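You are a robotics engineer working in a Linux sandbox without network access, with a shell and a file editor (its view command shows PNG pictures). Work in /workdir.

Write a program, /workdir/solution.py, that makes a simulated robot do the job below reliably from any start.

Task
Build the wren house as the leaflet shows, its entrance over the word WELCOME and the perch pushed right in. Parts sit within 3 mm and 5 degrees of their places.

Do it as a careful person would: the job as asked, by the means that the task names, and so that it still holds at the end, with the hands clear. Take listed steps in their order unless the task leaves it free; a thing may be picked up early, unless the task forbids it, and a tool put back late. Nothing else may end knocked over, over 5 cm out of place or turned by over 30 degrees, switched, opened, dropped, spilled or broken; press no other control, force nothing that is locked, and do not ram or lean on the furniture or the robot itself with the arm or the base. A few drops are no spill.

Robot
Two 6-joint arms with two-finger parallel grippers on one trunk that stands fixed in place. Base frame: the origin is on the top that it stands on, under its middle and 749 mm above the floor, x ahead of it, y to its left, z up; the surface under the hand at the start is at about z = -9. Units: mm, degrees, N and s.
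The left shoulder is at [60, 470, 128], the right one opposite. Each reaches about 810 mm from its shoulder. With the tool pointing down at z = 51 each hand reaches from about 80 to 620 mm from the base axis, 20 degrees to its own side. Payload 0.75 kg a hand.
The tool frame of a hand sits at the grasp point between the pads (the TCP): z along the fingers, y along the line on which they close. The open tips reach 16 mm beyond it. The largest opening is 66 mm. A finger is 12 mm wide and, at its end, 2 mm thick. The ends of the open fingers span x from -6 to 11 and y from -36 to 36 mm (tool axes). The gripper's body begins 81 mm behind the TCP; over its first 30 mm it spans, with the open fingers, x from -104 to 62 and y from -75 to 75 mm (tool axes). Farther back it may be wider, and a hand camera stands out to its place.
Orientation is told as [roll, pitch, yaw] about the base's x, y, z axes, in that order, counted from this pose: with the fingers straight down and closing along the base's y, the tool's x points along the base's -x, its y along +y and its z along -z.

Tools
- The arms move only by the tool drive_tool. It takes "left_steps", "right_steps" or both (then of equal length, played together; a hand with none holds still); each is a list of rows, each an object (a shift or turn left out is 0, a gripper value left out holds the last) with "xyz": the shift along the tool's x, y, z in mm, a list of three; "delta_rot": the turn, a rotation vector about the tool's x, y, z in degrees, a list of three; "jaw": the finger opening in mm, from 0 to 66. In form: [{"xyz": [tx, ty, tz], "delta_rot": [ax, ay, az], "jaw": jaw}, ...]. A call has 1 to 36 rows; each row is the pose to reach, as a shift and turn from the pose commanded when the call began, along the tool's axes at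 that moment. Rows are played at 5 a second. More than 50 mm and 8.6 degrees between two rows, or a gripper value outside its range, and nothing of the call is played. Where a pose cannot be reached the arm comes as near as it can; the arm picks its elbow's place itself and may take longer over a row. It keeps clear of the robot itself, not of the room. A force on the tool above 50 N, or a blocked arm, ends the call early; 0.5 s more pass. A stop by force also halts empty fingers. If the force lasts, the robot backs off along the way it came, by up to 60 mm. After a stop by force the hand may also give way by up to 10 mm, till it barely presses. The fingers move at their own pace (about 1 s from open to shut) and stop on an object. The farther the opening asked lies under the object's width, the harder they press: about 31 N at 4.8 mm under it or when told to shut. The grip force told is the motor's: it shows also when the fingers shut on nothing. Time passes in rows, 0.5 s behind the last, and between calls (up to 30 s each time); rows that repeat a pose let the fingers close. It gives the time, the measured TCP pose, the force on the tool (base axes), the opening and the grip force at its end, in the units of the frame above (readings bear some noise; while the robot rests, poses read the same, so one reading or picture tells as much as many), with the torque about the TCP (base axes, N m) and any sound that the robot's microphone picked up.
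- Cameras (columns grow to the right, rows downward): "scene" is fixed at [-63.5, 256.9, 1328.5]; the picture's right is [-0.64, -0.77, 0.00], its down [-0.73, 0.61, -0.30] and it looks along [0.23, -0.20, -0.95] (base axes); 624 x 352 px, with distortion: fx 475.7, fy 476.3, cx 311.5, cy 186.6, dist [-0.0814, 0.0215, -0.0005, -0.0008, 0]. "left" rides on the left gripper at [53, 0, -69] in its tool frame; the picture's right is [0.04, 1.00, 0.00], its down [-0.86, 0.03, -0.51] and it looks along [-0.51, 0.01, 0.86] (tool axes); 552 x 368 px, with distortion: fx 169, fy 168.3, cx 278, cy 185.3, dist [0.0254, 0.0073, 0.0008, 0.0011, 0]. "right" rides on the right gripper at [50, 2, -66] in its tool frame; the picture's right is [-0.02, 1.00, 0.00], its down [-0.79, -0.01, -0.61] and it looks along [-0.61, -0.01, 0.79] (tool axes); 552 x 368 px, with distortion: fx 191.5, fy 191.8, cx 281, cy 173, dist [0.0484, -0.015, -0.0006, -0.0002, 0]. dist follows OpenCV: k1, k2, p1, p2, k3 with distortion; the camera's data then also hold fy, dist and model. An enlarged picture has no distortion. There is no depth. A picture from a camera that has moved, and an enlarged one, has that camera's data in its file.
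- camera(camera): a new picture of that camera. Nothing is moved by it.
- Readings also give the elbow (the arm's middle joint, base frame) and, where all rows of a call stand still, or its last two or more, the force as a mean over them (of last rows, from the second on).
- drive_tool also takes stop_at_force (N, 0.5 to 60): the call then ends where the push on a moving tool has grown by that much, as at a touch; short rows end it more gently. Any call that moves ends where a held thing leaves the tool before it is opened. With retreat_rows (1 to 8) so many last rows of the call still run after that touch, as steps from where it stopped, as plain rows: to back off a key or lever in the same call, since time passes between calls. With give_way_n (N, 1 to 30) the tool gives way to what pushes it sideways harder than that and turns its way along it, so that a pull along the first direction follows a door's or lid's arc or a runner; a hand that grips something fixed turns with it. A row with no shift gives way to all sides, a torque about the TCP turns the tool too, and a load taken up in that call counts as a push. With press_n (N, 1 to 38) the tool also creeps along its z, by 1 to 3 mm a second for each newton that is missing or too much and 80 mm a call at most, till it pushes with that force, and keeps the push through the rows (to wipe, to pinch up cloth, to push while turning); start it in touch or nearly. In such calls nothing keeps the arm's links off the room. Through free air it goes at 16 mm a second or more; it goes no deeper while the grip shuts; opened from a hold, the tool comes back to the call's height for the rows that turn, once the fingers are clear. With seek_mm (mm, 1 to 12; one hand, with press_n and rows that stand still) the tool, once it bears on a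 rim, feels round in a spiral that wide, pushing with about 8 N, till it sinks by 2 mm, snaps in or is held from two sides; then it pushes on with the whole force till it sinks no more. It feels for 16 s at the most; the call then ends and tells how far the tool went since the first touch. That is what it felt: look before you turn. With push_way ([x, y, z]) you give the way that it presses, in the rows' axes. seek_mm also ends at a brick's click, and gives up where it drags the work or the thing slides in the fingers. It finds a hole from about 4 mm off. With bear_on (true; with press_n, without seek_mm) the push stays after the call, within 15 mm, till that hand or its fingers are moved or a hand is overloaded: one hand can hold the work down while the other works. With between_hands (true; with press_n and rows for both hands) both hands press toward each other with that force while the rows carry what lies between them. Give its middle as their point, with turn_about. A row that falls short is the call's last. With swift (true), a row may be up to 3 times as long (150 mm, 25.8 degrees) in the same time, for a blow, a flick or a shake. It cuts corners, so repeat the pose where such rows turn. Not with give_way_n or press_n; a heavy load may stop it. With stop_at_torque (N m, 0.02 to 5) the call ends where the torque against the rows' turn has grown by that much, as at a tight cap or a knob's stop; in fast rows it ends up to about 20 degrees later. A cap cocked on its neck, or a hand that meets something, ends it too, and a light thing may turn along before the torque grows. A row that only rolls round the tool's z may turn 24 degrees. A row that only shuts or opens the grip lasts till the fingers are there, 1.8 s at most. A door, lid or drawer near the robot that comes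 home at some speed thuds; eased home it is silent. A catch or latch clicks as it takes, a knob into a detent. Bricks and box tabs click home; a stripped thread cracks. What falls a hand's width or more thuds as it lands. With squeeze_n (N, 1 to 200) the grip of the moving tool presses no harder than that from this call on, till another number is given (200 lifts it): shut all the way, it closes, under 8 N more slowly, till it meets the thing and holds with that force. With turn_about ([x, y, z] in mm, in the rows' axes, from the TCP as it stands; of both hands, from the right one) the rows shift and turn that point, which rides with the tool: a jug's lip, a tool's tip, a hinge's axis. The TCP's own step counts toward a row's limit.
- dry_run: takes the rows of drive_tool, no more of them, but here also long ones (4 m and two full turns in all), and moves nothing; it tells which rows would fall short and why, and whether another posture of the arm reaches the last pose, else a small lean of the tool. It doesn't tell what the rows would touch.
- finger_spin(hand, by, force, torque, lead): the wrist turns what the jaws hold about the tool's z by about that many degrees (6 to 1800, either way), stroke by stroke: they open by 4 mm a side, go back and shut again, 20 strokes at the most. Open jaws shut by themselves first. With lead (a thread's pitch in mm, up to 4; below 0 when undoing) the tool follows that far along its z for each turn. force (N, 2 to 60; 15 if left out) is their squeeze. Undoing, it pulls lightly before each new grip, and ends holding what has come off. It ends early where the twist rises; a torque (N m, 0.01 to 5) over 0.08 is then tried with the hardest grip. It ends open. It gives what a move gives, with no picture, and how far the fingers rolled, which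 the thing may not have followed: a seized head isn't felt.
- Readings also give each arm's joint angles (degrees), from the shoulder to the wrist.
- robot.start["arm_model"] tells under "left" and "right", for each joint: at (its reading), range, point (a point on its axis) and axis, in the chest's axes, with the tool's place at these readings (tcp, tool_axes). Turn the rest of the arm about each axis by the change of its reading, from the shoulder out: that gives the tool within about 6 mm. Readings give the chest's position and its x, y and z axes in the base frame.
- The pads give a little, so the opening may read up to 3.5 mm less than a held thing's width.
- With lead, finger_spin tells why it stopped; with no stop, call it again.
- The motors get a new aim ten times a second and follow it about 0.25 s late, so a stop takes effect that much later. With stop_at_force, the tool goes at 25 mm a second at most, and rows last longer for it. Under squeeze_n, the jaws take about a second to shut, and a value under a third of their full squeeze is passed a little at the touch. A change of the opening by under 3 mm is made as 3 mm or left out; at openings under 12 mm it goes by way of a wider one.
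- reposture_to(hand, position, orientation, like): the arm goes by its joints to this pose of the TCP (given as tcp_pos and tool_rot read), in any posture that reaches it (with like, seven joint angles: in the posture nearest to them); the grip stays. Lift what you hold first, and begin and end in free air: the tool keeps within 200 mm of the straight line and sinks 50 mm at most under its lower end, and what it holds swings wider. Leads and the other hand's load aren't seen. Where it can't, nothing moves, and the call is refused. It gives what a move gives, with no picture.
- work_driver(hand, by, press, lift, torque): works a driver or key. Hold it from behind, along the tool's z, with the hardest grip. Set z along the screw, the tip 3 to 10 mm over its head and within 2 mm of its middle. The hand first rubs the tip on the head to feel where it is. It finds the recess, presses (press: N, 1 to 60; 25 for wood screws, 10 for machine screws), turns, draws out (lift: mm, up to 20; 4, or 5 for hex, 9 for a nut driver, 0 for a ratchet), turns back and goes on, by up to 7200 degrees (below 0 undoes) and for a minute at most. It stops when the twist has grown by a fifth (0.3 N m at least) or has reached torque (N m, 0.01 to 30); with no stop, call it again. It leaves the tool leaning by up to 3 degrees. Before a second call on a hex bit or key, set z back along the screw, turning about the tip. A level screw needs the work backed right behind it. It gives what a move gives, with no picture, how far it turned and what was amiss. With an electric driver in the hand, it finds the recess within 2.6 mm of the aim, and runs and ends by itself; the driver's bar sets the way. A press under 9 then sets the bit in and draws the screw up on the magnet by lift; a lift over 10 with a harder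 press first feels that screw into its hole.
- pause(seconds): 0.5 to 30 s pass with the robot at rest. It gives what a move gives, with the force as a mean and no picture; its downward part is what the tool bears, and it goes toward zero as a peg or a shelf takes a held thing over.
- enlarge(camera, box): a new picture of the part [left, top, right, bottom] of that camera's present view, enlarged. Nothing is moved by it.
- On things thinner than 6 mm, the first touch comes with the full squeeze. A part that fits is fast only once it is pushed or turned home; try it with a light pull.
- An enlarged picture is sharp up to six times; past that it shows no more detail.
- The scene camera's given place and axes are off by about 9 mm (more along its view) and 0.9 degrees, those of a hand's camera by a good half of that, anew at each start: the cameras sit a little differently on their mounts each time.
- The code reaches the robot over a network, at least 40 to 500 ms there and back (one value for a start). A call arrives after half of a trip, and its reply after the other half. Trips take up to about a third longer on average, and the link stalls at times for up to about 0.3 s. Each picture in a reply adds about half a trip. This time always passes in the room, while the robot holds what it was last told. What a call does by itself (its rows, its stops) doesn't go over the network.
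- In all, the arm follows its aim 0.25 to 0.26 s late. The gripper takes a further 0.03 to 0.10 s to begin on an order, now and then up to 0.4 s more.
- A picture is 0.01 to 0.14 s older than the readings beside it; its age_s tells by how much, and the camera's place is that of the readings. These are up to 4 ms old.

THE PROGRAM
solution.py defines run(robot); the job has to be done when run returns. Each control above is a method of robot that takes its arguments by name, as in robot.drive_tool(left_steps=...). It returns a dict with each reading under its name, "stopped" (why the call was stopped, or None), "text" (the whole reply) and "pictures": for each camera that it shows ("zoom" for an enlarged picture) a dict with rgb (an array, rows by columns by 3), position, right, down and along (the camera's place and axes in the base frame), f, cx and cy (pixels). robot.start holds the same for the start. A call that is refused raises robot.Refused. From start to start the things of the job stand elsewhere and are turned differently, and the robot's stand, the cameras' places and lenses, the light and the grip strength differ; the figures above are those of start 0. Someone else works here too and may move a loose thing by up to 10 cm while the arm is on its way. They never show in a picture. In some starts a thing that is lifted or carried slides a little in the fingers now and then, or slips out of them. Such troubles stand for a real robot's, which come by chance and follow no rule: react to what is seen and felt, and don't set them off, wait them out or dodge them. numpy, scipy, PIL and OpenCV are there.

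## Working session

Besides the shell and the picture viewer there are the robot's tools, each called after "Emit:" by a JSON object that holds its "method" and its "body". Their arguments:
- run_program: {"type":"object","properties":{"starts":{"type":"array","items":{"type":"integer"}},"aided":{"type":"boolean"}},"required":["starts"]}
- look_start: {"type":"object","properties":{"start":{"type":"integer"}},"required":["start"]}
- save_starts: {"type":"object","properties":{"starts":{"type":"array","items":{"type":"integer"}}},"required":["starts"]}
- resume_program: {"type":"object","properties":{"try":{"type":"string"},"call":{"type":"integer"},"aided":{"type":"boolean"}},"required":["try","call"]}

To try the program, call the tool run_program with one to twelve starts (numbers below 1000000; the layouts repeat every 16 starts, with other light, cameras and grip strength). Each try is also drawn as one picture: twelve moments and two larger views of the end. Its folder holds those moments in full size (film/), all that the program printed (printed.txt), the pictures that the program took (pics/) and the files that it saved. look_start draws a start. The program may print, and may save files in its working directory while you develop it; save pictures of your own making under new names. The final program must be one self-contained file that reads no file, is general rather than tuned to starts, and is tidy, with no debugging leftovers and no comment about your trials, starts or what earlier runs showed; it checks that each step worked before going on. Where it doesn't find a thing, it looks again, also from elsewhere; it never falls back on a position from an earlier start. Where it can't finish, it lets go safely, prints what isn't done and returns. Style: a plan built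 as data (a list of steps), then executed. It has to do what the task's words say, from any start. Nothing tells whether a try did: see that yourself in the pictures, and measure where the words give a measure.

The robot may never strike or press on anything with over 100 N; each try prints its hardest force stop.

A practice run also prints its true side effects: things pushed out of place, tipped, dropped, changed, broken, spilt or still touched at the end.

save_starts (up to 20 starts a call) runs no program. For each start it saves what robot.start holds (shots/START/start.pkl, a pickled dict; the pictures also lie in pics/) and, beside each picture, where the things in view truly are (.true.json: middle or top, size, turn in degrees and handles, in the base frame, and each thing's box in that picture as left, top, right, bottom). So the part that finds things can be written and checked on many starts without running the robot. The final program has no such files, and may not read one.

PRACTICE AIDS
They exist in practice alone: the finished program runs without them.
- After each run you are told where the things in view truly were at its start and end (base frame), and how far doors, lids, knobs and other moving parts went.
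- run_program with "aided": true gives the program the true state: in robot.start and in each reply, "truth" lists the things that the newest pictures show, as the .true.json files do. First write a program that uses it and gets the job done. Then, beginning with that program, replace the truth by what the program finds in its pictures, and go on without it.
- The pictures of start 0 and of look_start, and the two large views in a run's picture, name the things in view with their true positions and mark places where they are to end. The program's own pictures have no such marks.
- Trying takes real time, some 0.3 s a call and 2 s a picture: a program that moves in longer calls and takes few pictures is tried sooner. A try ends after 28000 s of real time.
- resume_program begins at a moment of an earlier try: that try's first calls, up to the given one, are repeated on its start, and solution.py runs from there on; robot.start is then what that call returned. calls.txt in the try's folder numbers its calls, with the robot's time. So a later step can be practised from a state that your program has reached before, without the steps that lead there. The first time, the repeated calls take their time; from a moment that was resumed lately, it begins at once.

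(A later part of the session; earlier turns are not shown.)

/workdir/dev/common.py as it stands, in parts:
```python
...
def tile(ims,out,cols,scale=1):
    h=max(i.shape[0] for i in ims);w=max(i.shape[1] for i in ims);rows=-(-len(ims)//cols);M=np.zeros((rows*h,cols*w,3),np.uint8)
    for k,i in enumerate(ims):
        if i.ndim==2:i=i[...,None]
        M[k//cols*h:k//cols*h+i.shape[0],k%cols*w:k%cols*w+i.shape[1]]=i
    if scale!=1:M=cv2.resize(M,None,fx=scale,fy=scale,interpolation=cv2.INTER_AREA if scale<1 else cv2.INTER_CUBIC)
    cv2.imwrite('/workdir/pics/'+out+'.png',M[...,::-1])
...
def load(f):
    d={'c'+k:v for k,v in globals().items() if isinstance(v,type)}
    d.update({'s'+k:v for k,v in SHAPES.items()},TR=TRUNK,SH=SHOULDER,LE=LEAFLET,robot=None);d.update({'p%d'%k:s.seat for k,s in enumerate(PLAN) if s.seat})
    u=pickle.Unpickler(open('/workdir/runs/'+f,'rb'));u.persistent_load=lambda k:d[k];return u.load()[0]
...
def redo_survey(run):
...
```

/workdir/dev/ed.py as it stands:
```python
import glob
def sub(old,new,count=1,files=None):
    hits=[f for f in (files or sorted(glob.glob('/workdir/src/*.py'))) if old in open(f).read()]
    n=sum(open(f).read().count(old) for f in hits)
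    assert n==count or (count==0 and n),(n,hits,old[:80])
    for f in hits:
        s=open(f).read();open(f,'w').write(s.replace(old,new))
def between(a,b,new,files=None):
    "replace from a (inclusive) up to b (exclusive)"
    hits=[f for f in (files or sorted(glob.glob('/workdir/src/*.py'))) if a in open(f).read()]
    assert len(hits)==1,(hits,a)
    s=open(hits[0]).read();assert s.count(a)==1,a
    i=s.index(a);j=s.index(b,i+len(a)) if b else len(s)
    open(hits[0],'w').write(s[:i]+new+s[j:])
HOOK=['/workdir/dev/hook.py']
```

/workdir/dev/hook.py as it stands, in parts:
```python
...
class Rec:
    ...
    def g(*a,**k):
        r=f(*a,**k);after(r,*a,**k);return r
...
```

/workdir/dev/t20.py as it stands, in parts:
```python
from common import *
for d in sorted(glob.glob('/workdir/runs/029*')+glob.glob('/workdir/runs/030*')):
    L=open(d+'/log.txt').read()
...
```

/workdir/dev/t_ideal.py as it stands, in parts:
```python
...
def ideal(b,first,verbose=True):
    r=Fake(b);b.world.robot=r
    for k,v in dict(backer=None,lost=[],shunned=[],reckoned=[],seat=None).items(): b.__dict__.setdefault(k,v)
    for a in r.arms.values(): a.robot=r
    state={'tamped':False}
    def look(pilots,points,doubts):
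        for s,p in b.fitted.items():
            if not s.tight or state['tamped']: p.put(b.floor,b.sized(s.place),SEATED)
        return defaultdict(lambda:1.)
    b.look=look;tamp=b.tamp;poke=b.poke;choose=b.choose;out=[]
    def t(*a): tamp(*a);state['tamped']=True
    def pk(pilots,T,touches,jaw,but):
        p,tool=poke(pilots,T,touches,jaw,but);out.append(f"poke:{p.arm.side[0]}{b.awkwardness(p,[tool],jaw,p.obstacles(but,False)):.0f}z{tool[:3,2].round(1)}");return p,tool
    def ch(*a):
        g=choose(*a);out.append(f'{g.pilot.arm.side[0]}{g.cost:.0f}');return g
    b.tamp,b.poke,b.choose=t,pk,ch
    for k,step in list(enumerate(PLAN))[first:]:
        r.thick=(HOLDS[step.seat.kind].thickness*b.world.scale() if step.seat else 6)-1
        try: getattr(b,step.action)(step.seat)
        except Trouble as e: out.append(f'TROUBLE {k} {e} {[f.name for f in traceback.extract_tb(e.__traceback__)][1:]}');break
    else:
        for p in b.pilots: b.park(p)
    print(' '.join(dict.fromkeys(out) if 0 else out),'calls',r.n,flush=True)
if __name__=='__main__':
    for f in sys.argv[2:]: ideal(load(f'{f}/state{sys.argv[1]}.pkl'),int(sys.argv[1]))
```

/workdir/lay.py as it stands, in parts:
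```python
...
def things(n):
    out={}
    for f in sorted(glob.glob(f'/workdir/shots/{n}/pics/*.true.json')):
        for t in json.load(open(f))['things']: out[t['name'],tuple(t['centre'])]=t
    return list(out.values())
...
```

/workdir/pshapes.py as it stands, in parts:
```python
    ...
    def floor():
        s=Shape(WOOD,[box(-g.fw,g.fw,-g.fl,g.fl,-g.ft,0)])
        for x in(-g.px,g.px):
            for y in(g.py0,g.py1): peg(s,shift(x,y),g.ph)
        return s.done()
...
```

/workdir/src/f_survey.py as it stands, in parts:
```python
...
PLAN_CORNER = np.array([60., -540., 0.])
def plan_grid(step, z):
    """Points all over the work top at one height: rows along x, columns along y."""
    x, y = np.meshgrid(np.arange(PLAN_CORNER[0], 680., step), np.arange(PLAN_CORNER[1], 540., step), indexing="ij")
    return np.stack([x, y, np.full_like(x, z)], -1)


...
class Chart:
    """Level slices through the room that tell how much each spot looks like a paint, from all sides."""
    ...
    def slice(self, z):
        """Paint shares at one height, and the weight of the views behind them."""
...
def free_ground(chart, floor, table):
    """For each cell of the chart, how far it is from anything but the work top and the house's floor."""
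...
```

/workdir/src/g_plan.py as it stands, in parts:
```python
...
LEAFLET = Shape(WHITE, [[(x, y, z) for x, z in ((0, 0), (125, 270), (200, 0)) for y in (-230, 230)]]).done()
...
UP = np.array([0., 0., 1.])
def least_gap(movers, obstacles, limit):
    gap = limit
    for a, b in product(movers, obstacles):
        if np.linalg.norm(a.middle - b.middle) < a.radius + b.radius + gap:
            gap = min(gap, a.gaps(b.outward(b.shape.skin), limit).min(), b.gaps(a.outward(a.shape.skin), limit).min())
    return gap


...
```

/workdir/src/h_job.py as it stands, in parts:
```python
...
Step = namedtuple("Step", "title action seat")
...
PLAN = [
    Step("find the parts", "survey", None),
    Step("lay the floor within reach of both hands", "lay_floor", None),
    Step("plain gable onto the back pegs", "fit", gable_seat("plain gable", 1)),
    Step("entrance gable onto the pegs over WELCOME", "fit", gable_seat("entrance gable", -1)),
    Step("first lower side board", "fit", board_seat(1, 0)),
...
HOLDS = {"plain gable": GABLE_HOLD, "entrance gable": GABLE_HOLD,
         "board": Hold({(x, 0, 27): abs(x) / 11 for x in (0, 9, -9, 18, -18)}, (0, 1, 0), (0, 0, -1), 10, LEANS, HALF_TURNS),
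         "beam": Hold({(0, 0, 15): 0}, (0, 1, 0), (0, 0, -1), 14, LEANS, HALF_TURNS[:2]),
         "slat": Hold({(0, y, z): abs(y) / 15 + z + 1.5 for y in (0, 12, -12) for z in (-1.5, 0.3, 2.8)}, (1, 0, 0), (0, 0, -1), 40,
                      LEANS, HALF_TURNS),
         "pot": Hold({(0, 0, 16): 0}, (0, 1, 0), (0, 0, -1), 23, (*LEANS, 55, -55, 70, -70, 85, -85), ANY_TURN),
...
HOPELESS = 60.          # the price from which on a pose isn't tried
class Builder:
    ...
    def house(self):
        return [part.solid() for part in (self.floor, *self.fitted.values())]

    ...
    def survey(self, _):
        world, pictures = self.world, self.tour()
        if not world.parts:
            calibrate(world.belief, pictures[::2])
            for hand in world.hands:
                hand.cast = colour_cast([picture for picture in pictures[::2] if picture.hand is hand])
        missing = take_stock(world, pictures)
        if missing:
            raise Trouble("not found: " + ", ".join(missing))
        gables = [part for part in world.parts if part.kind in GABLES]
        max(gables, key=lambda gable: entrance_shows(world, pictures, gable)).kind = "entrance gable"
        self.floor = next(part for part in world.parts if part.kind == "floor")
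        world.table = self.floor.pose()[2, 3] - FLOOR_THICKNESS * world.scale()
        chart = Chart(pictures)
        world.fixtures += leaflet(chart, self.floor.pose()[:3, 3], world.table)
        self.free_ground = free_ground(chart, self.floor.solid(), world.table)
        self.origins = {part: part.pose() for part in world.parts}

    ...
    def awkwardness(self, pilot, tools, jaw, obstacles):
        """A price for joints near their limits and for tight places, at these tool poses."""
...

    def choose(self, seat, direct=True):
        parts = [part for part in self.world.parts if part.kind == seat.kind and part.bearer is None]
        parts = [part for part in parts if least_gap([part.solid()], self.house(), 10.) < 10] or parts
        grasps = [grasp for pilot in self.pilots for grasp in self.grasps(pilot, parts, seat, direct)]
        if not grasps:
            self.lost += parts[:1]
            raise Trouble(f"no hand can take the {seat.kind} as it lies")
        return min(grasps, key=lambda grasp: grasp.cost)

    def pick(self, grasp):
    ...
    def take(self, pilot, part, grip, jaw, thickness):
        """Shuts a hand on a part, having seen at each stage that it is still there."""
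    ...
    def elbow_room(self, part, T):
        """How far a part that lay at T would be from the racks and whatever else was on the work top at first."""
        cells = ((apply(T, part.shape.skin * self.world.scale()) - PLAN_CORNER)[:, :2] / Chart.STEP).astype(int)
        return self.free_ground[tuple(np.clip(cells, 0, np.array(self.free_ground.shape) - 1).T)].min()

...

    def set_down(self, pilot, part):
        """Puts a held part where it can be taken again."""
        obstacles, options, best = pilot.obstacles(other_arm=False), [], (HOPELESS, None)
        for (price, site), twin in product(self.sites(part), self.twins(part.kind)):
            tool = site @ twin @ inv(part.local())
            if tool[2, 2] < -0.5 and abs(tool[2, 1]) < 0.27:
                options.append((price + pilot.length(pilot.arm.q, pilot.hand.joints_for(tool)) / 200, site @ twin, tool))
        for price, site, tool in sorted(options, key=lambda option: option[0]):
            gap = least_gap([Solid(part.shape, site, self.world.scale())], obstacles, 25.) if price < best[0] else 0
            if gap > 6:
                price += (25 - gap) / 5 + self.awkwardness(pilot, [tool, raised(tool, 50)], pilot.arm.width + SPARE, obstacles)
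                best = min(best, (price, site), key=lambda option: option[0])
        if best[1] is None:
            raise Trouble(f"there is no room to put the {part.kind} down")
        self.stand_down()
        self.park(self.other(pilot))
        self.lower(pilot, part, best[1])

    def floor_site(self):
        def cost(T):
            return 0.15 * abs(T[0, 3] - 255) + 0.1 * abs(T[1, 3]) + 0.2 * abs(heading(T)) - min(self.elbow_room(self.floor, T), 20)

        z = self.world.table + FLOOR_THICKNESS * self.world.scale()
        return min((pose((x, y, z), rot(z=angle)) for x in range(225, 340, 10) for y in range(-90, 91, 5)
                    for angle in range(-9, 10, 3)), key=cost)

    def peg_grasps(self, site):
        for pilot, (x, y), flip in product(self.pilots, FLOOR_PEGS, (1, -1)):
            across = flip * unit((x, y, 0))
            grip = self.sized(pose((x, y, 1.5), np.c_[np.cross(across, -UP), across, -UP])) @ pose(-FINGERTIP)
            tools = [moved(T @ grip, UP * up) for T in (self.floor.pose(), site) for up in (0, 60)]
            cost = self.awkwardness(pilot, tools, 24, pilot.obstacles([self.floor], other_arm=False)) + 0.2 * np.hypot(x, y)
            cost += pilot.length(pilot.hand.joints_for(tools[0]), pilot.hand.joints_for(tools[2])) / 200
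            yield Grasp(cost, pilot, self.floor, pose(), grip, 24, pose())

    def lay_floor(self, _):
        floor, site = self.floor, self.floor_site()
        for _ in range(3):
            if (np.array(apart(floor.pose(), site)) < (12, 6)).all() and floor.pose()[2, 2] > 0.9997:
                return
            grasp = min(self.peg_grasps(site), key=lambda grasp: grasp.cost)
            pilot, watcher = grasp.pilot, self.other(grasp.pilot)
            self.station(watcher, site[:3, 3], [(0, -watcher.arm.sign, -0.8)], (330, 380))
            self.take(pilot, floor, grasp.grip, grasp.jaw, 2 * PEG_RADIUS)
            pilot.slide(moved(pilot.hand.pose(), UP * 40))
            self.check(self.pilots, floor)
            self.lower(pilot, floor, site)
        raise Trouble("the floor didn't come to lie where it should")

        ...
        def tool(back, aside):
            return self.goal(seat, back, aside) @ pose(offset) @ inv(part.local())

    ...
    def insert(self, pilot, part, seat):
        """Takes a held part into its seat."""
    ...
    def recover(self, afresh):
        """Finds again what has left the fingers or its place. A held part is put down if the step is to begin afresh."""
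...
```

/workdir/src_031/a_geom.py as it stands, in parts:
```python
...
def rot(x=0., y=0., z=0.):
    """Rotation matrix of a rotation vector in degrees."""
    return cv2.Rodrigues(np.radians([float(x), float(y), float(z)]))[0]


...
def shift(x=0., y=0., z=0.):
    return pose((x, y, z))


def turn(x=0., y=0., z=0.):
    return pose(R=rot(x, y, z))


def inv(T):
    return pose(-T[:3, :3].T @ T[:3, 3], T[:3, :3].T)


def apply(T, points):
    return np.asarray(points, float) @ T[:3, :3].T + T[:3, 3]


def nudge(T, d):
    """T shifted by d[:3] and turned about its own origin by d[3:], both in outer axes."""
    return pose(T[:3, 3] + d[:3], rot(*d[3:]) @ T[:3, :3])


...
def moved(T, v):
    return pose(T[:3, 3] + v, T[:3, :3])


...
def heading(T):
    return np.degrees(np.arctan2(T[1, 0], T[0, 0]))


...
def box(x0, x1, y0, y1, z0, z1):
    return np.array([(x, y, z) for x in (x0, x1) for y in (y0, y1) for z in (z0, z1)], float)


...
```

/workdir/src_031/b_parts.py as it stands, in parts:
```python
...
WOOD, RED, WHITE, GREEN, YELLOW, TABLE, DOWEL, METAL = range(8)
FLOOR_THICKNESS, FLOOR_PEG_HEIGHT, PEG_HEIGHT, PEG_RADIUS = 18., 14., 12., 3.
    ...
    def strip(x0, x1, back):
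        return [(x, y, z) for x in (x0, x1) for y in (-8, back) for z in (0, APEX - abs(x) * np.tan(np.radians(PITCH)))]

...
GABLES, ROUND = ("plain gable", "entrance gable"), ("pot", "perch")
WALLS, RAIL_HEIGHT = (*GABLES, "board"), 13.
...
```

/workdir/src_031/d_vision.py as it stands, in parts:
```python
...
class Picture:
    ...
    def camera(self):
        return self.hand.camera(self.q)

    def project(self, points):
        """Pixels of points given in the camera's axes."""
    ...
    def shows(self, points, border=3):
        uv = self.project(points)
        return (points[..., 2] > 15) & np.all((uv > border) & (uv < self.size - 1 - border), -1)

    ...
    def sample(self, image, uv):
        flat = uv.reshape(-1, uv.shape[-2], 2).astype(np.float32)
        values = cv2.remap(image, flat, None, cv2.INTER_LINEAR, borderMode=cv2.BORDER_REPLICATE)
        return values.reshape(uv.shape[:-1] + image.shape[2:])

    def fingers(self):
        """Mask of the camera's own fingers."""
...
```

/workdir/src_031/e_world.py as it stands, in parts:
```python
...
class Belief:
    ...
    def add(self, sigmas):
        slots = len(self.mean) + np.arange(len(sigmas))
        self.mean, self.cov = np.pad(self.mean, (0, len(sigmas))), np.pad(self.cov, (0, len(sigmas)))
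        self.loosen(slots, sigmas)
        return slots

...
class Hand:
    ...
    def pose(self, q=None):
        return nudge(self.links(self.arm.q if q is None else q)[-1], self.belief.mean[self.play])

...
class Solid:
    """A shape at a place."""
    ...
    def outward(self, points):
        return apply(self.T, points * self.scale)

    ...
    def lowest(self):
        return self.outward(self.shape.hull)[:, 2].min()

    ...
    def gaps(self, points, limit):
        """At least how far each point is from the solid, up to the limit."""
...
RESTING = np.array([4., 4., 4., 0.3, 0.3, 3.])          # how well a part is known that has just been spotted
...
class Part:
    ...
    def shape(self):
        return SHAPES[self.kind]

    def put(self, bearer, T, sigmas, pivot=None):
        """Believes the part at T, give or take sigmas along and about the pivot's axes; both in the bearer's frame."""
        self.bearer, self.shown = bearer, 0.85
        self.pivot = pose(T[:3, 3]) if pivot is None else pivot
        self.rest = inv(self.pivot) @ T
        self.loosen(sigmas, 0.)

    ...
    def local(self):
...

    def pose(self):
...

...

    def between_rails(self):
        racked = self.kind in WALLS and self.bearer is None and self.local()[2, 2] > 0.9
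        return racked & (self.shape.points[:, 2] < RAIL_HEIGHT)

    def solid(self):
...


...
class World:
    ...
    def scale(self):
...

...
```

```bash
cd /workdir/dev && cat lay.py | head -20 && python3 - <<'E'
from lay import things
import numpy as np
for n in range(16):
    d={t['name']:t for t in things(n)}
    f=d['wren house floor'];out=f"{n:2d} floor {f['centre'][:2]} "
    for k in('wall rack','roof rack'):
        t=d.get(k)
        if t: out+=f"{k[:4]} {t['centre'][:2]} {t['size'][:2]} {t['yaw']+90:.0f} inner {t['centre'][1]-np.sign(t['centre'][1])*t['size'][0]/2:.0f} near {t['centre'][0]-t['size'][1]/2:.0f} | "
    print(out.replace('.0',''))
E
for d in ../runs/02[349]* ../runs/030*; do echo -n "$(basename $d | sed 's/.*start//'):$(sed -n '/STEP 1 /,/STEP 2 /p' $d/log.txt | grep ' see ' | tail -1 | sed 's/.*@\[//; s/\]//' | awk '{printf "%.0f,%.0f,%.0f ",$1,$2,$4}')"; done
```

```text
 0 floor [334, -75] wall [335, 229] [261, 282] -3 inner 98 near 194 | roof [315, -301] [248, 286] -2 inner -177 near 172 | 
 1 floor [368, -30] wall [352, 279] [264, 285] 0 inner 147 near 210 | roof [360, -261] [258, 292] 0 inner -132 near 214 | 
 2 floor [369, -56] wall [313, 229] [264, 284] 7 inner 97 near 171 | 
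 3 floor [308, 5] roof [338, -235] [253, 287] 4 inner -108 near 194 | 
 4 floor [405, 13] wall [396, 279] [243, 262] -7 inner 158 near 265 | roof [333, -260] [245, 294] -7 inner -138 near 186 | 
 5 floor [383, -80] wall [399, 218] [246, 265] -5 inner 95 near 266 | roof [360, -321] [253, 318] -5 inner -194 near 201 | 
 6 floor [395, 16] wall [358, 301] [260, 280] 0 inner 171 near 218 | roof [366, -244] [241, 310] 0 inner -124 near 211 | 
 7 floor [401, -49] wall [382, 233] [280, 302] -2 inner 93 near 231 | roof [370, -305] [254, 284] -2 inner -178 near 228 | 
 8 floor [437, -15] wall [351, 266] [247, 266] 5 inner 142 near 218 | roof [408, -271] [262, 277] 7 inner -140 near 270 | 
 9 floor [371, 48] roof [295, -252] [278, 311] -5 inner -113 near 140 | 
10 floor [350, 12] wall [356, 304] [260, 280] -7 inner 174 near 216 | roof [298, -233] [272, 307] -7 inner -97 near 144 | 
11 floor [353, 23] wall [356, 300] [260, 280] -1 inner 170 near 216 | roof [343, -245] [240, 319] -1 inner -125 near 184 | 
12 floor [367, -42] wall [359, 262] [250, 269] -6 inner 137 near 224 | roof [305, -276] [266, 282] -6 inner -143 near 164 | 
13 floor [369, 15] wall [364, 307] [270, 291] 1 inner 172 near 218 | roof [379, -233] [280, 308] 1 inner -93 near 225 | 
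14 floor [383, -23] wall [360, 285] [278, 299] -4 inner 146 near 210 | roof [332, -254] [240, 288] -4 inner -134 near 188 | 
15 floor [342, -51] wall [360, 253] [258, 278] -5 inner 124 near 221 | roof [317, -285] [250, 289] -5 inner -160 near 172 | 
0:255,-16,-0 1:254,-1,0 11:255,0,-0 4:254,1,0 2:255,-31,0 3:255,14,-0 5:255,-7,0 6:252,-2,-0 8:256,0,-0 9:255,15,-0 10:255,34,0 12:256,-2,-0 13:254,19,-0 14:254,-1,0 15:255,-3,-0 18:260,-35,-0 20:254,2,1 7:256,-21,-1 30:255,-1,-0 32:224,-11,0 33:256,-2,-0 35:254,13,0 37:38:40:258,-3,-0 57:255,15,-0 59:256,-1,-0 61:256,29,-0 cat: lay.py: No such file or directory
```

```bash
cd /workdir/dev && cat > t23.py <<'E'
from common import *
from multiprocessing import Pool
def f(a):
    k,h,x=a
    b=load(f'030_start30/state{k}.pkl');seat=PLAN[k].seat;out=[]
    b.world.fixtures=b.world.fixtures[:3]
    for y in range(-75,76,15):
        b.floor.put(None,pose((x,y,b.floor.pose()[2,3]),rot(z=h)),RESTING)
        for p in b.world.parts:
            if p.bearer is None and p is not b.floor and p.kind!=seat.kind: p.put(None,moved(p.pose(),(900,0,0)),RESTING)
        try: g=b.choose(seat);out.append(f'{g.pilot.arm.side[0]}{g.cost:2.0f}')
        except Trouble: out.append('---')
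    return f'step {k} h {h:2d} x {x} '+' '.join(out)
with Pool(2) as P:
    for l in P.imap(f,list(product((10,3),(-9,0,9),(225,245,265,285)))): print(l[:230],flush=True)
E
timeout 570 python3 t23.py
```

```text
step 10 h -9 x 225 r 8 r10 r11 r16 r36 l70 l70 l69 l67 l66 l65
step 10 h -9 x 245 r 8 r 9 r10 r13 r16 r23 r35 r44 r59 l65 l65
step 10 h -9 x 265 r 7 r 8 r 9 r 9 r10 r11 r14 r15 r18 r41 l63
step 10 h -9 x 285 r 7 r 7 r 7 r 6 r 6 r 6 r 6 r 7 r 9 r11 r12
step 10 h  0 x 225 r 8 r 9 r 9 r10 r11 r16 r27 r56 l67 l66 l66
step 10 h  0 x 245 r 9 r 9 r10 r10 r11 r12 r16 r18 r20 r18 r22
step 10 h  0 x 265 r 6 r 6 r 7 r 7 r 8 r10 r10 r11 r13 r15 r16
step 10 h  0 x 285 r 6 r 6 r 7 r 7 r 7 r 8 r 9 r 9 r10 r10 r10
step 10 h  9 x 225 r10 r10 r11 r11 r12 r12 r13 r19 r20 r26 r42
step 10 h  9 x 245 r 8 r10 r11 r12 r12 r13 r13 r14 r17 r18 r16
step 10 h  9 x 265 r 5 r 5 r 6 r 6 r 7 r 8 r 8 r 9 r10 r10 r10
step 10 h  9 x 285 r 4 r 4 r 5 r 6 r 6 r 7 r 7 r 7 r 8 r 8 r 8
step 3 h -9 x 225 l15 l10 l 7 l 5 l 4 l 3 l 2 l 1 l 1 l 1 l 1
step 3 h -9 x 245 l13 l 9 l 7 l 5 l 4 l 3 l 2 l 2 l 1 l 1 l 1
step 3 h -9 x 265 l14 l 9 l 7 l 6 l 5 l 3 l 3 l 2 l 1 l 1 l 1
step 3 h -9 x 285 r61 l10 l 8 l 6 l 5 l 4 l 3 l 2 l 2 l 1 l 1
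step 3 h  0 x 225 r61 r61 l11 l 7 l 5 l 3 l 2 l 2 l 1 l 1 l 1
step 3 h  0 x 245 r61 r61 l11 l 7 l 5 l 4 l 2 l 2 l 1 l 1 l 1
step 3 h  0 x 265 r61 r61 l11 l 8 l 6 l 5 l 3 l 2 l 2 l 1 l 1
step 3 h  0 x 285 r61 r61 l12 l 9 l 7 l 5 l 3 l 2 l 2 l 1 l 1
step 3 h  9 x 225 r61 r61 r61 l13 l 7 l 4 l 2 l 2 l 1 l 1 l 1
step 3 h  9 x 245 r61 r61 r61 l13 l 8 l 5 l 3 l 2 l 1 l 1 l 1
step 3 h  9 x 265 r61 r61 r61 l14 l 9 l 6 l 3 l 2 l 2 l 1 l 1
step 3 h  9 x 285 r61 r61 r61 r61 l10 l 7 l 5 l 3 l 2 l 1 l 1
```

```bash
cd /workdir/dev && cat > e1.py <<'E'
from ed import *
between('''    def floor_site(self):''','''    def peg_grasps(''','''    def floor_site(self):
        """A free place to build at: the left hand has to reach the entrance's pegs, and the right one to pass the trunk."""
        def cost(site):
            x, y, angle = site
            room = self.elbow_room(self.floor, shift(x, y) @ turn(z=angle))
            cramped = max(1.7 * angle - y - 42, 0) + max(232 - x + 0.4 * y - 1.8 * angle, 0)
            return 0.15 * abs(x - 255) + 0.1 * abs(y) + 0.2 * abs(angle) + cramped - 0.6 * min(room, 20) - 3 * min(room, 10)

        x, y, angle = min(product(range(215, 340, 10), range(-90, 91, 5), range(-9, 10, 3)), key=cost)
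        return shift(x, y, self.world.table + FLOOR_THICKNESS * self.world.scale()) @ turn(z=angle)

''')
E
python3 e1.py; cat > t24.py <<'E'
from common import *
for d in sorted(glob.glob('/workdir/runs/029*')+glob.glob('/workdir/runs/03[02]*')):
    try: b=load(os.path.basename(d)+'/state1.pkl')
    except Exception: continue
    out=[]
    g=b.free_ground
    for dx,dy in((0,0),(0,16),(0,-16),(-12,16)):
        b.free_ground=np.roll(g,(dx,dy),(0,1));T=b.floor_site();out.append(f'{T[0,3]:.0f},{T[1,3]:.0f},{heading(T):.0f} r{b.elbow_room(b.floor,T):.0f}')
    print(os.path.basename(d),' | '.join(out))
E
timeout 500 python3 t24.py
```

```text
029_start10 255,35,0 r22 | 265,75,0 r22 | 255,0,0 r28 | 265,75,0 r22
029_start12 255,0,0 r42 | 255,20,0 r22 | 255,-10,0 r21 | 255,20,0 r23
029_start13 255,20,0 r20 | 255,60,0 r20 | 255,0,0 r35 | 255,65,3 r22
029_start14 255,0,0 r25 | 255,35,0 r20 | 255,-5,0 r20 | 255,40,0 r20
029_start15 255,0,0 r39 | 255,5,0 r22 | 255,-20,0 r20 | 255,5,0 r22
029_start18 255,-30,0 r22 | 255,0,0 r22 | 225,-65,-9 r10 | 255,5,0 r22
029_start20 255,0,0 r35 | 255,25,0 r20 | 255,0,0 r41 | 255,25,0 r20
029_start7 255,-20,0 r20 | 255,0,0 r35 | 255,-55,-9 r11 | 255,0,0 r35
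030_start30 255,0,0 r25 | 255,35,0 r20 | 255,-5,0 r20 | 255,35,0 r20
030_start32 225,-20,0 r20 | 225,-5,3 r23 | 225,-45,-3 r18 | 325,15,0 r20
030_start33 255,0,0 r31 | 255,30,0 r21 | 255,-5,0 r22 | 255,30,0 r20
030_start35 255,15,0 r22 | 255,55,0 r22 | 255,-20,0 r20 | 255,55,0 r21
030_start40 255,0,0 r28 | 255,10,0 r20 | 255,-15,0 r22 | 255,15,0 r21
030_start57 255,15,0 r20 | 255,55,0 r20 | 255,-10,0 r21 | 255,55,0 r22
030_start59 255,0,0 r32 | 255,30,0 r22 | 255,0,0 r38 | 255,30,0 r22
030_start61 255,30,0 r22 | 255,65,3 r21 | 255,0,0 r32 | 255,70,3 r20
032_start32 225,-20,-3 r2 | 255,15,0 r-2 | 225,-55,-9 r2 | 255,15,0 r-2
032_start33 255,0,0 r30 | 255,30,0 r20 | 255,-5,0 r22 | 255,30,0 r20
032_start35 255,15,0 r22 | 255,55,0 r22 | 255,-20,0 r20 | 255,55,3 r20
032_start37 245,0,-3 r2 | 255,0,3 r2 | 245,-25,-6 r2 | 225,-5,3 r2
032_start38 255,-5,-3 r20 | 255,35,-3 r20 | 235,0,3 r20 | 255,35,-3 r20
032_start40 255,0,0 r25 | 255,15,0 r22 | 255,-15,0 r22 | 255,20,0 r22
```

```bash
cd /workdir/dev && cat ../src/d_vision.py | head -60; cat > t25.py <<'E'
from common import *
ims=[]
for run in sys.argv[1:]:
    b,pics=redo_survey(run);b.survey(None);ch=Chart(pics);s=ch.slice(b.world.table+10)[0]
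    g=b.free_ground
    a=np.dstack([s[...,WOOD],s[...,WHITE],s[...,TABLE]])*255
    c=np.dstack([(g<0)*200,np.clip(g*3,0,255),(g>0)*100])
    grid=plan_grid(2.5,b.world.table+10).astype(np.float32);acc=0;tot=1e-3
    for p in pics[::2]:
        seen=apply(inv(p.camera()),grid);uv=p.project(seen);w=(p.shows(seen)*(p.sample(p.fingers(),uv)==0)*(300/np.linalg.norm(seen,axis=-1))**4)[...,None]
        acc=acc+w*p.sample(p.smooth,uv);tot=tot+w
    ims+=[np.clip(x,0,255).astype(np.uint8)[::-1,::-1] for x in(acc/tot,a,c)]
tile(ims,'a',3)
E
timeout 500 python3 t25.py 032_start32 032_start37 030_start30
```

```text
# ---------------------------------------------------------------- pictures

# Paints by their hue, which is log(red / green) and log(green / blue): middle and spread.
HUES = [(WOOD, (0.19, 0.31), (0.09, 0.11)), (RED, (0.68, 0.14), (0.22, 0.19)), (RED, (0.58, 0.40), (0.11, 0.2)),
        (WHITE, (0.01, 0.09), (0.06, 0.07)), (WHITE, (0.03, 0.07), (0.09, 0.1)), (GREEN, (-0.3, 0.23), (0.11, 0.11)),
        (YELLOW, (0.18, 0.95), (0.09, 0.28)), (TABLE, (-0.16, -0.08), (0.05, 0.07))]


def hue(colours):
    return -np.diff(np.log(colours + 10.), axis=-1)


def paint_odds(hues):
    odds = np.full(hues.shape[:-1] + (METAL + 1,), 1e-9)
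    for paint, middle, spread in HUES:
        odds[..., paint] += (1 + (((hues - middle) / spread) ** 2).sum(-1) / 8) ** -5 / np.sqrt(np.prod(spread))
    return odds


HUE_STEPS = np.arange(-1., 1.6, 0.01)
PAINT_ODDS = paint_odds(np.stack(np.meshgrid(HUE_STEPS, HUE_STEPS, indexing="ij"), -1))
PAINT_SHARES = (PAINT_ODDS / PAINT_ODDS.sum(-1, keepdims=True)).astype(np.float32)
PAINT_SHARES[..., WOOD] += PAINT_SHARES[..., YELLOW] + PAINT_SHARES[..., RED] * np.clip(6.5 - 10 * HUE_STEPS, 0, 1)[:, None]
PAINT_SHARES[..., DOWEL] = PAINT_SHARES[..., WOOD]


class Picture:
    """One picture with its lens data; frame is the camera's pose (right, down, along) as the robot tells it."""

    def __init__(self, data, hand=None, other=None):
        self.rgb = np.ascontiguousarray(data["rgb"][..., :3])
        self.size = np.array(self.rgb.shape[1::-1])
        self.f = np.array([data["f"], data.get("fy", data["f"])], float)
        self.centre = np.array([data["cx"], data["cy"]], float) - 0.5
        self.dist = np.array(data.get("dist", np.zeros(5)), float)
        u, _, vt = np.linalg.svd(np.c_[data["right"], data["down"], data["along"]])
        self.frame = pose(data["position"], u @ vt)
        self.hand = hand
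        if hand:
            self.q, self.width = hand.arm.ik(self.frame @ inv(hand.arm.told_mount)), hand.arm.width
            self.other_arm = other.arm.q, other.arm.width
        self.smooth = cv2.GaussianBlur(self.rgb.astype(np.float32), (0, 0), 0.8)

    def camera(self):
        return self.hand.camera(self.q)

    def project(self, points):
        """Pixels of points given in the camera's axes."""
        xy = points[..., :2] / np.maximum(points[..., 2:], 1.)
        if self.dist.any():
            k1, k2, p1, p2, k3 = self.dist
            x, y = np.moveaxis(np.clip(xy, -3, 3), -1, 0)
            r2 = np.minimum(x * x + y * y, 4.)
            xy = xy * (1 + r2 * (k1 + r2 * (k2 + r2 * k3)))[..., None] + np.stack(
                [2 * p1 * x * y + p2 * (r2 + 2 * x * x), p1 * (r2 + 2 * y * y) + 2 * p2 * x * y], -1)
        return xy * self.f + self.centre

    def shows(self, points, border=3):
```

View /workdir/pics/a.png

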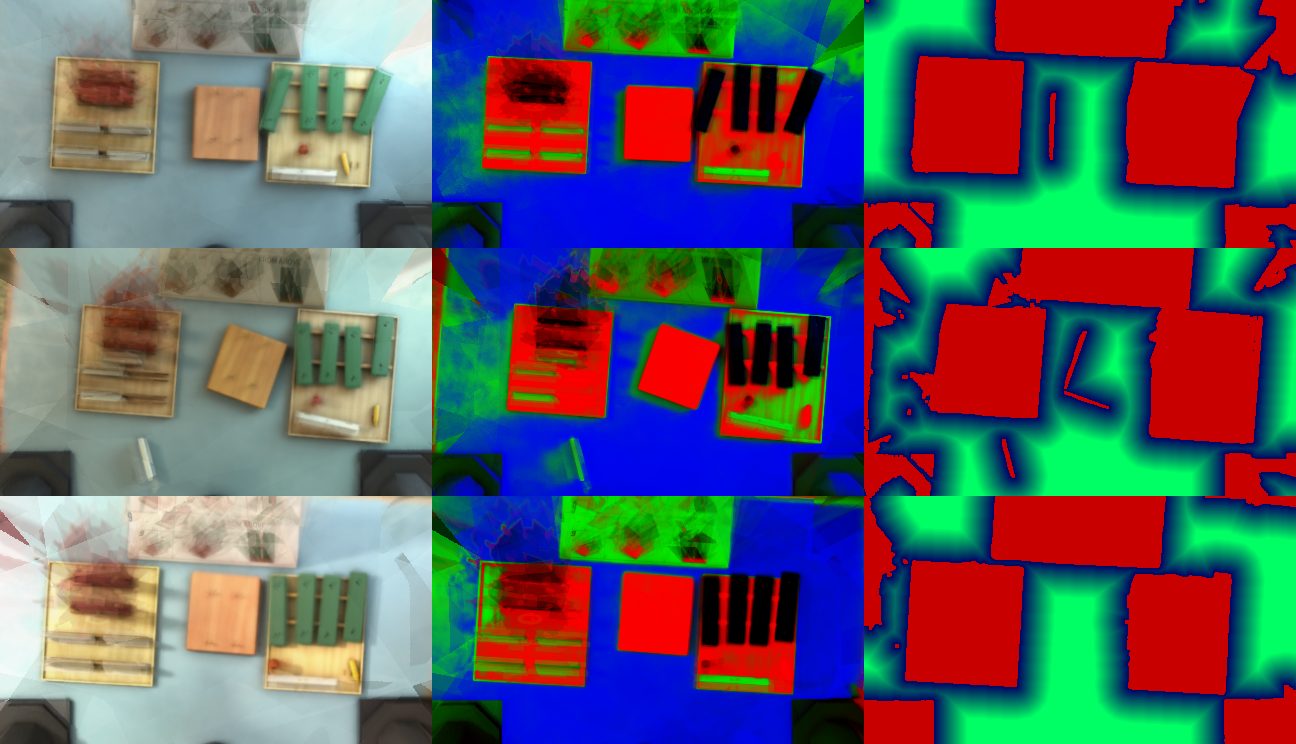

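```bash
cd /workdir/dev && cat > e1.py <<'E'
from ed import *
between('''    free |= floor.gaps(grid.reshape(-1, 3), 12)''','''    return chart.STEP * (cv2.distanceTransform''','''    gaps = floor.gaps(grid.reshape(-1, 3), 30).reshape(free.shape)
    specks, fringes = (cv2.morphologyEx((free | (gaps < 7)).astype(np.uint8), cv2.MORPH_CLOSE, np.ones((n, n))) for n in (3, 9))
    free = np.where(gaps < 25, fringes, specks)
''')
E
python3 e1.py; grep -n "def free_ground" -A10 ../src/f_survey.py; cat > t25.py <<'E'
from common import *
from multiprocessing import Pool
def f(run):
    b,pics=redo_survey(run);b.survey(None);g=b.free_ground;T=b.floor_site()
    c=np.clip(np.dstack([(g<0)*200,np.clip(g*3,0,255),(g>0)*100]),0,255).astype(np.uint8)
    P=(apply(T,box(-80,80,-90,90,0,0)*b.world.scale())-PLAN_CORNER)[:,1::-1]/2.5
    cv2.polylines(c,[cv2.convexHull(P.astype(np.int32))],True,(255,255,255))
    print(run,T[:2,3],heading(T),b.elbow_room(b.floor,T),flush=True)
    return c[::-1,::-1]
with Pool(2) as P: tile(P.map(f,sys.argv[1:]),'a',3,.8)
E
timeout 500 python3 t25.py 032_start32 032_start37 030_start30 030_start32 029_start10 029_start18
```

```text
282:def free_ground(chart, floor, table):
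283-    """For each cell of the chart, how far it is from anything but the work top and the house's floor."""
284-    grid = plan_grid(chart.STEP, table + 10)
285-    free = (chart.slice(table + 10)[0][..., WOOD] < 0.45) & (chart.slice(table + 10)[0][..., TABLE] > 0.25)
286-    gaps = floor.gaps(grid.reshape(-1, 3), 30).reshape(free.shape)
287-    specks, fringes = (cv2.morphologyEx((free | (gaps < 7)).astype(np.uint8), cv2.MORPH_CLOSE, np.ones((n, n))) for n in (3, 9))
288-    free = np.where(gaps < 25, fringes, specks)
289-    return chart.STEP * (cv2.distanceTransform(free, cv2.DIST_L2, 5) - cv2.distanceTransform(1 - free, cv2.DIST_L2, 5))
290-
291-
292-def leaflet(chart, floor, table):
032_start32 [255.   0.] 0.0 22.5
032_start37 [255.  -5.] 0.0 20.0
030_start32 [255. -15.] 0.0 22.5
030_start30 [255.   0.] 0.0 22.5
029_start18 [255. -30.] 0.0 22.5
029_start10 [255.  35.] 0.0 20.0
```

View /workdir/pics/a.png

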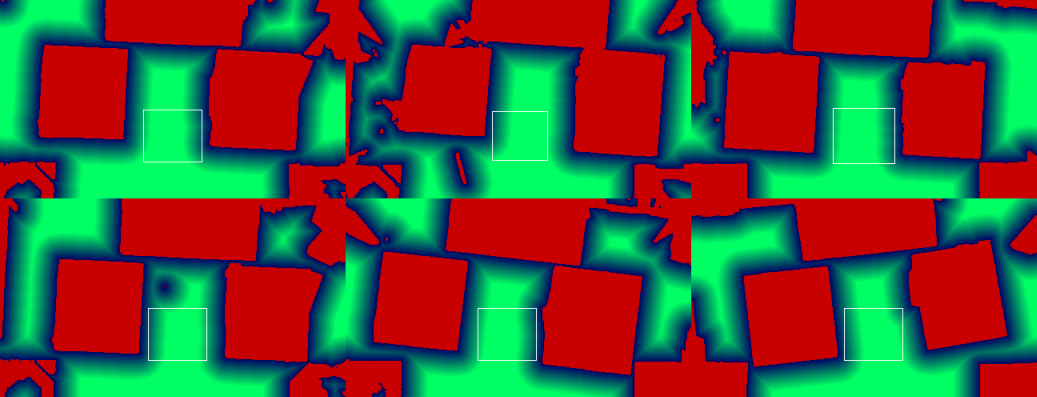

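```bash
cd /workdir/dev && python3 - <<'E'
import sys;sys.path.insert(0,'/workdir')
from common import *
seen=set()
for d in sorted(glob.glob('/workdir/runs/02[349]*')+glob.glob('/workdir/runs/03*'))[::-1]:
    n=int(d.split('start')[1])%16
    if n in seen: continue
    try: b=load(os.path.basename(d)+'/state1.pkl')
    except Exception: continue
    seen.add(n);w=b.world
    print(n,' '.join(f"{p.kind[:3]}({p.solid().middle[0]:.0f},{p.solid().middle[1]:.0f},h{heading(p.pose())%180:.0f},z{p.solid().lowest()-w.table:.0f})" for p in w.parts if p.kind!='floor' and (p.solid().lowest()-w.table<4 or p.kind not in ROUND and abs(heading(p.pose())%180-90)>22)))
E
```

```text
8 bea(253,-253,h95,z0)
6 
5 boa(154,174,h15,z-0)
3 boa(339,185,h11,z8)
1 
0 
14 
13 
11 boa(386,186,h170,z8)
9 
7 
4 
2 
15 
12 
10 boa(397,189,h164,z8)
```

```bash
cd /workdir/dev && cat > e1.py <<'E'
from ed import *
sub('''def free_ground(chart, floor, table):
    """For each cell of the chart, how far it is from anything but the work top and the house's floor."""
''','''def free_ground(chart, parts, table):
    """For each cell of the chart, how far it is from anything but the work top and the parts that lie right on it."""
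''')
sub('''    gaps = floor.gaps(grid.reshape(-1, 3), 30).reshape(free.shape)
''','''    solids = [part.solid() for part in parts if part.solid().lowest() < table + 3.5]
    gaps = np.min([solid.gaps(grid.reshape(-1, 3), 30) for solid in solids], 0).reshape(free.shape)
''')
sub("free_ground(chart, self.floor.solid(), world.table)","free_ground(chart, world.parts, world.table)")
between('''    def choose(self, seat, direct=True):''','''        grasps = [grasp for pilot''','''    def choose(self, seat, direct=True, parts=None):
        """The best grasp on one of the parts. If none are given, any loose one of the kind will do, but one at the house goes first."""
        parts = parts or [part for part in self.world.parts if part.kind == seat.kind and part.bearer is None]
        parts = [part for part in parts if least_gap([part.solid()], self.house(), 10.) < 10] or parts
''')
sub('''    def set_down(self, pilot, part):
        """Puts a held part where it can be taken again."""
        obstacles, options, best = pilot.obstacles(other_arm=False), [], (HOPELESS, None)
''','''    def set_down(self, pilot, part, avoid=()):
        """Puts a held part where it can be taken again."""
        obstacles, options, best = pilot.obstacles(other_arm=False) + list(avoid), [], (HOPELESS, None)
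''')
sub('''    def peg_grasps(self, site):''','''    def clear_site(self, _):
        lot = Solid(self.floor.shape, self.floor_site(), 1.25 * self.world.scale())
        for step in PLAN:
            for part in self.world.parts:
                if step.seat and part.kind == step.seat.kind and part.solid().lowest() < self.world.table + 3.5:
                    if least_gap([part.solid()], [lot], 1.) < 1:
                        self.set_down(*self.pick(self.choose(step.seat, False, [part])), [lot])

    def peg_grasps(self, site):''')
sub('''    Step("lay the floor within reach of both hands", "lay_floor", None),''','''    Step("clear a place within reach of both hands", "clear_site", None),
    Step("lay the floor there", "lay_floor", None),''')
E
python3 e1.py; grep -n "FLOOR_THICKNESS" ../src/*.py | head -4; sed -n 1,44p ../src/b_parts.py
```

```text
../src/b_parts.py:6:FLOOR_THICKNESS, FLOOR_PEG_HEIGHT, PEG_HEIGHT, PEG_RADIUS = 18., 14., 12., 3.
../src/b_parts.py:24:    shape = Shape(WOOD, [box(-80, 80, -90, 90, -FLOOR_THICKNESS, 0)], 2.)
../src/h_job.py:159:        world.table = self.floor.pose()[2, 3] - FLOOR_THICKNESS * world.scale()
../src/h_job.py:377:        return shift(x, y, self.world.table + FLOOR_THICKNESS * self.world.scale()) @ turn(z=angle)


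# ---------------------------------------------------------------- the kit, at its nominal size

WOOD, RED, WHITE, GREEN, YELLOW, TABLE, DOWEL, METAL = range(8)
FLOOR_THICKNESS, FLOOR_PEG_HEIGHT, PEG_HEIGHT, PEG_RADIUS = 18., 14., 12., 3.
MIDDLE, HALF_SPAN = 15., 56.6           # the gables stand this far either side of the house's middle
APEX, PITCH = 128., 35.
UPPER_PEG, LOWER_PEG = 31.75, 72.55     # along the slope, from the apex
PERCH_HEIGHT, TENON = 40., 15.
FLOOR_PEGS = [(x, MIDDLE + y) for x in (-30., 30.) for y in (-HALF_SPAN, HALF_SPAN)]


def on_slope(side, distance):
    return shift(z=APEX) @ turn(y=side * PITCH) @ shift(x=side * distance)


def add_peg(shape, T, height=PEG_HEIGHT):
    shape.add_lathe(T, [(PEG_RADIUS, 0), (PEG_RADIUS, height - 1.5), (PEG_RADIUS - 1.2, height)], DOWEL, True, 24)


def floor_shape():
    """Origin in the middle of the top; WELCOME is on the -y edge, the one farther from the pegs."""
    shape = Shape(WOOD, [box(-80, 80, -90, 90, -FLOOR_THICKNESS, 0)], 2.)
    for x, y in FLOOR_PEGS:
        add_peg(shape, shift(x, y), FLOOR_PEG_HEIGHT)
    return shape.done()


def gable_shape(entrance):
    """Origin in the middle of the foot; the grooves are on the +y face."""
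    def strip(x0, x1, back):
        return [(x, y, z) for x in (x0, x1) for y in (-8, back) for z in (0, APEX - abs(x) * np.tan(np.radians(PITCH)))]

    pieces = [box(-7.35, 7.35, -8, 8, 0, 112)]
    for k in (-1, 1):
        pieces += [strip(k * 7.35, k * 48.6, 8), strip(k * 48.6, k * 59.4, 3.1), strip(k * 59.4, k * 66, 8)]
    shape = Shape(RED, pieces)
    for k in (-1, 1):
        for distance in (UPPER_PEG, LOWER_PEG):
            add_peg(shape, on_slope(k, distance))
        if entrance:
            for z, radius in [(78, 14), (PERCH_HEIGHT, 4)] + [(78, 21)] * (k > 0):
                shape.add_circle(shift(z=z) @ turn(x=90 * k), radius, 8, (0, 1), (0, 1), RED)
```

```bash
cd /workdir/dev && cat > e1.py <<'E'
from ed import *
sub('''    Step("clear a place within reach of both hands", "clear_site", None),
    Step("lay the floor there", "lay_floor", None),''','''    Step("lay the floor within reach of both hands", "lay_floor", None),''')
between('''    def clear_site(self, _):''','''    def peg_grasps(self, site):''','''    def clear_site(self, site):
        """Takes loose parts off the place to build at."""
        lot = Solid(self.floor.shape, site, 1.25 * self.world.scale())
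        for part in self.world.parts:
            if part is not self.floor and part.on_work_top() and least_gap([part.solid()], [lot], 1.) < 1:
                seat = next(step.seat for step in PLAN if step.seat and step.seat.kind == part.kind)
                self.set_down(*self.pick(self.choose(seat, False, [part])), [lot])

''')
sub('''            grasp = min(self.peg_grasps(site), key=lambda grasp: grasp.cost)
''','''            self.clear_site(site)
            grasp = min(self.peg_grasps(site), key=lambda grasp: grasp.cost)
''')
sub('''    solids = [part.solid() for part in parts if part.solid().lowest() < table + 3.5]
    gaps = np.min([solid.gaps(grid.reshape(-1, 3), 30) for solid in solids], 0).reshape(free.shape)
''','''    gaps = np.min([part.solid().gaps(grid.reshape(-1, 3), 30) for part in parts if part.on_work_top()], 0).reshape(free.shape)
''')
sub('''    def between_rails(self):
        racked = self.kind in WALLS and self.bearer is None and self.local()[2, 2] > 0.9
''','''    def on_work_top(self):
        return self.solid().lowest() < self.world.table + 3.5

    def between_rails(self):
        racked = self.kind in WALLS and self.bearer is None and self.local()[2, 2] > 0.9
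''')
E
python3 e1.py
python3 - <<'E'
import sys;sys.path.insert(0,'/workdir/dev')
from ed import *
F=['/workdir/dev/t_ideal.py']
sub("""        r.thick=(HOLDS[step.seat.kind].thickness*b.world.scale() if step.seat else 6)-1
        try: getattr(b,step.action)(step.seat)
        except Trouble as e: out.append(f'TROUBLE {k} {e} {[f.name for f in traceback.extract_tb(e.__traceback__)][1:]}');break
""","""        for tries in range(4):
            try: b.recover(tries%2==0);getattr(b,step.action)(step.seat);break
            except Trouble as e: out.append(f'TROUBLE {k} {e} {[f.name for f in traceback.extract_tb(e.__traceback__)][2:]}')
        else: out.append('FAILED');break
""",files=F)
sub("""    b.tamp,b.poke,b.choose=t,pk,ch
""","""    take=b.take
    def tk(p,part,grip,jaw,th): r.thick=th-1;take(p,part,grip,jaw,th)
    b.tamp,b.poke,b.choose,b.take,b.refind=t,pk,ch,tk,lambda p:None
""",files=F)
sub("""out.append(f"poke:{p.arm.side[0]}{b.awkwardness(p,[tool],jaw,p.obstacles(but,False)):.0f}z{tool[:3,2].round(1)}")""","""out.append(f"p{b.awkwardness(p,[tool],jaw,p.obstacles(but,False)):.0f}")""",files=F)
sub("dict(backer=None,","dict(origins={},backer=None,",files=F)
E
cat > t26.py <<'E'
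"random layouts with the ideal robot: t26.py first last"
from t_ideal import *
from multiprocessing import Pool
import io,contextlib
RUNS=[os.path.basename(d) for d in sorted(glob.glob('/workdir/runs/029*')+glob.glob('/workdir/runs/030*')+glob.glob('/workdir/runs/031_start3[78]')) if os.path.exists(d+'/state3.pkl')]
def make(seed):
    r=np.random.default_rng(seed);run=RUNS[seed%len(RUNS)]
    b=load(run+'/state1.pkl');w=b.world
    grid=plan_grid(2.5,w.table+10);g=np.min([p.solid().gaps(grid.reshape(-1,3),30) for p in w.parts if p.on_work_top()],0).reshape(grid.shape[:2])
    free=(b.free_ground>0).astype(np.uint8);free=np.where(g<25,cv2.morphologyEx(free,cv2.MORPH_CLOSE,np.ones((9,9))),free)
    lx,ly=w.fixtures[3].T[:2,3];d=np.rint((np.r_[r.uniform(480,550),r.uniform(-85,55)]-(lx,ly))/2.5).astype(int)
    free=np.roll(free,d,(0,1));b.free_ground=2.5*(cv2.distanceTransform(free,cv2.DIST_L2,5)-cv2.distanceTransform(1-free,cv2.DIST_L2,5));d=np.r_[d*2.5,0]
    w.fixtures[3]=Solid(LEAFLET,moved(w.fixtures[3].T,d))
    for p in w.parts: p.put(None,moved(p.pose(),d),RESTING)
    note=''
    for p in r.choice([p for p in w.parts if p.kind not in('slat','floor')],2,replace=False):
        obs=[q.solid() for q in w.parts if q is not p]+w.fixtures
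        for _ in range(200):
            T=nudge(p.pose(),np.r_[r.uniform(20,140)*rot(z=r.uniform(0,360))[0],0,0,r.uniform(-90,90)]);s=Solid(p.shape,T,w.scale())
            cells=((s.outward(p.shape.skin)-PLAN_CORNER)[:,:2]/2.5).astype(int).clip(0,np.array(free.shape)-1);f=b.free_ground[tuple(cells.T)]
            if f.min()>3: T=moved(T,UP*(w.table-s.lowest()))
            elif f.max()>-8: continue
            if least_gap([Solid(p.shape,T,w.scale())],obs,14.)>=14 and 140<T[0,3]<500 and abs(T[1,3])<420: p.put(None,T,RESTING);note+=f' {p.kind[:3]}({T[0,3]:.0f},{T[1,3]:.0f},{heading(T):.0f})';break
    b.origins={p:p.pose() for p in w.parts}
    return b,f'{seed} {note}: '
def f(seed):
    b,note=make(seed);s=io.StringIO()
    with contextlib.redirect_stdout(s): ideal(b,1)
    return note+s.getvalue().strip()+f' site {b.floor.pose()[:2,3].round()}'
if __name__=='__main__':
  with Pool(2) as P:
    for l in P.imap(f,range(int(sys.argv[1]),int(sys.argv[2])) if len(sys.argv)==3 else eval(sys.argv[1])): print(l[:420],flush=True)
E
timeout 575 python3 t26.py 0 24
```

```text
0  ent(391,273,8) bea(141,-172,111): l1 l3 l5 l6 l1 l2 r2 r7 r8 r5 r10 r3 r5 p1 calls 412 site [255.   0.]
1  ent(441,391,85) pla(426,286,-167): l1 l1 l5 l5 l1 l1 r5 l10 r11 r8 r15 r5 r4 p1 calls 420 site [265.  70.]
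2  pot(269,-275,28) boa(334,147,2): l1 l5 l7 l6 l1 l3 r2 r7 r8 r5 r10 r3 r5 p1 calls 414 site [255.  -5.]
3  pla(412,238,-97) pot(226,-87,82): r1 l2 l4 l7 l6 l1 l62 l61 TROUBLE 7 no hand can get at the board ['fetch', 'pick'] l62 l61 TROUBLE 7 no hand can get at the board ['fetch', 'pick'] l62 l61 TROUBLE 7 no hand can get at the board ['fetch', 'pick'] l62 l61 TROUBLE 7 no hand can get at the board ['fetch', 'pick'] FAILED calls 219 site [255.   0.]
4  pot(181,-189,-13) per(323,-398,85): l1 l3 l6 l6 l1 l2 r2 r7 r8 r6 r9 r3 r5 p1 calls 414 site [255.   0.]
5  boa(227,237,85) boa(168,388,93): l1 l2 l6 l6 l1 l6 r3 r8 r9 r6 r11 r3 r5 p1 calls 411 site [255.  20.]
6  pot(161,-210,76) boa(429,319,-178): l1 l3 l5 l5 l1 l2 r2 r6 r9 r8 r10 r2 r13 p1 calls 483 site [255.   0.]
7  boa(358,369,82) boa(234,402,87): l1 l2 l7 l7 l2 l1 r4 r10 r15 r7 r11 r4 r7 p2 calls 420 site [255.  35.]
8  pla(438,331,-100) boa(178,228,145): l1 l1 l6 l6 l1 l1 r5 r14 r15 r9 r14 r5 r5 p1 calls 422 site [255.  70.]
9  ent(398,232,78) boa(272,97,23): l1 l1 l3 l5 l5 l1 l2 r2 r7 r8 r6 r9 r2 r5 p1 calls 443 site [255.   0.]
10  bea(204,-352,104) pot(306,-252,70): l1 l3 l6 l6 l3 l2 r2 r7 r9 r6 r10 r3 r5 p1 calls 409 site [255.   0.]
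11  boa(187,282,75) boa(287,180,-74): l1 l4 l7 l7 l1 l2 r2 r8 r8 r6 r9 r3 r5 p1 calls 420 site [255.  -5.]multiprocessing.pool.RemoteTraceback: 
"""
Traceback (most recent call last):
  File "/workdir/dev/t26.py", line 27, in f
    b,note=make(seed);s=io.StringIO()
           ~~~~^^^^^^
  File "/workdir/dev/t26.py", line 11, in make
    lx,ly=w.fixtures[3].T[:2,3];d=np.rint((np.r_[r.uniform(480,550),r.uniform(-85,55)]-(lx,ly))/2.5).astype(int)
          ~~~~~~~~~~^^^
IndexError: list index out of range
"""

The above exception was the direct cause of the following exception:

Traceback (most recent call last):
  File "/workdir/dev/t26.py", line 32, in <module>
    for l in P.imap(f,range(int(sys.argv[1]),int(sys.argv[2])) if len(sys.argv)==3 else eval(sys.argv[1])): print(l[:420],flush=True)
             ~~~~~~^^^^^^^^^^^^^^^^^^^^^^^^^^^^^^^^^^^^^^^^^^^^^^^^^^^^^^^^^^^^^^^^^^^^^^^^^^^^^^^^^^^^^^^
IndexError: list index out of range
```

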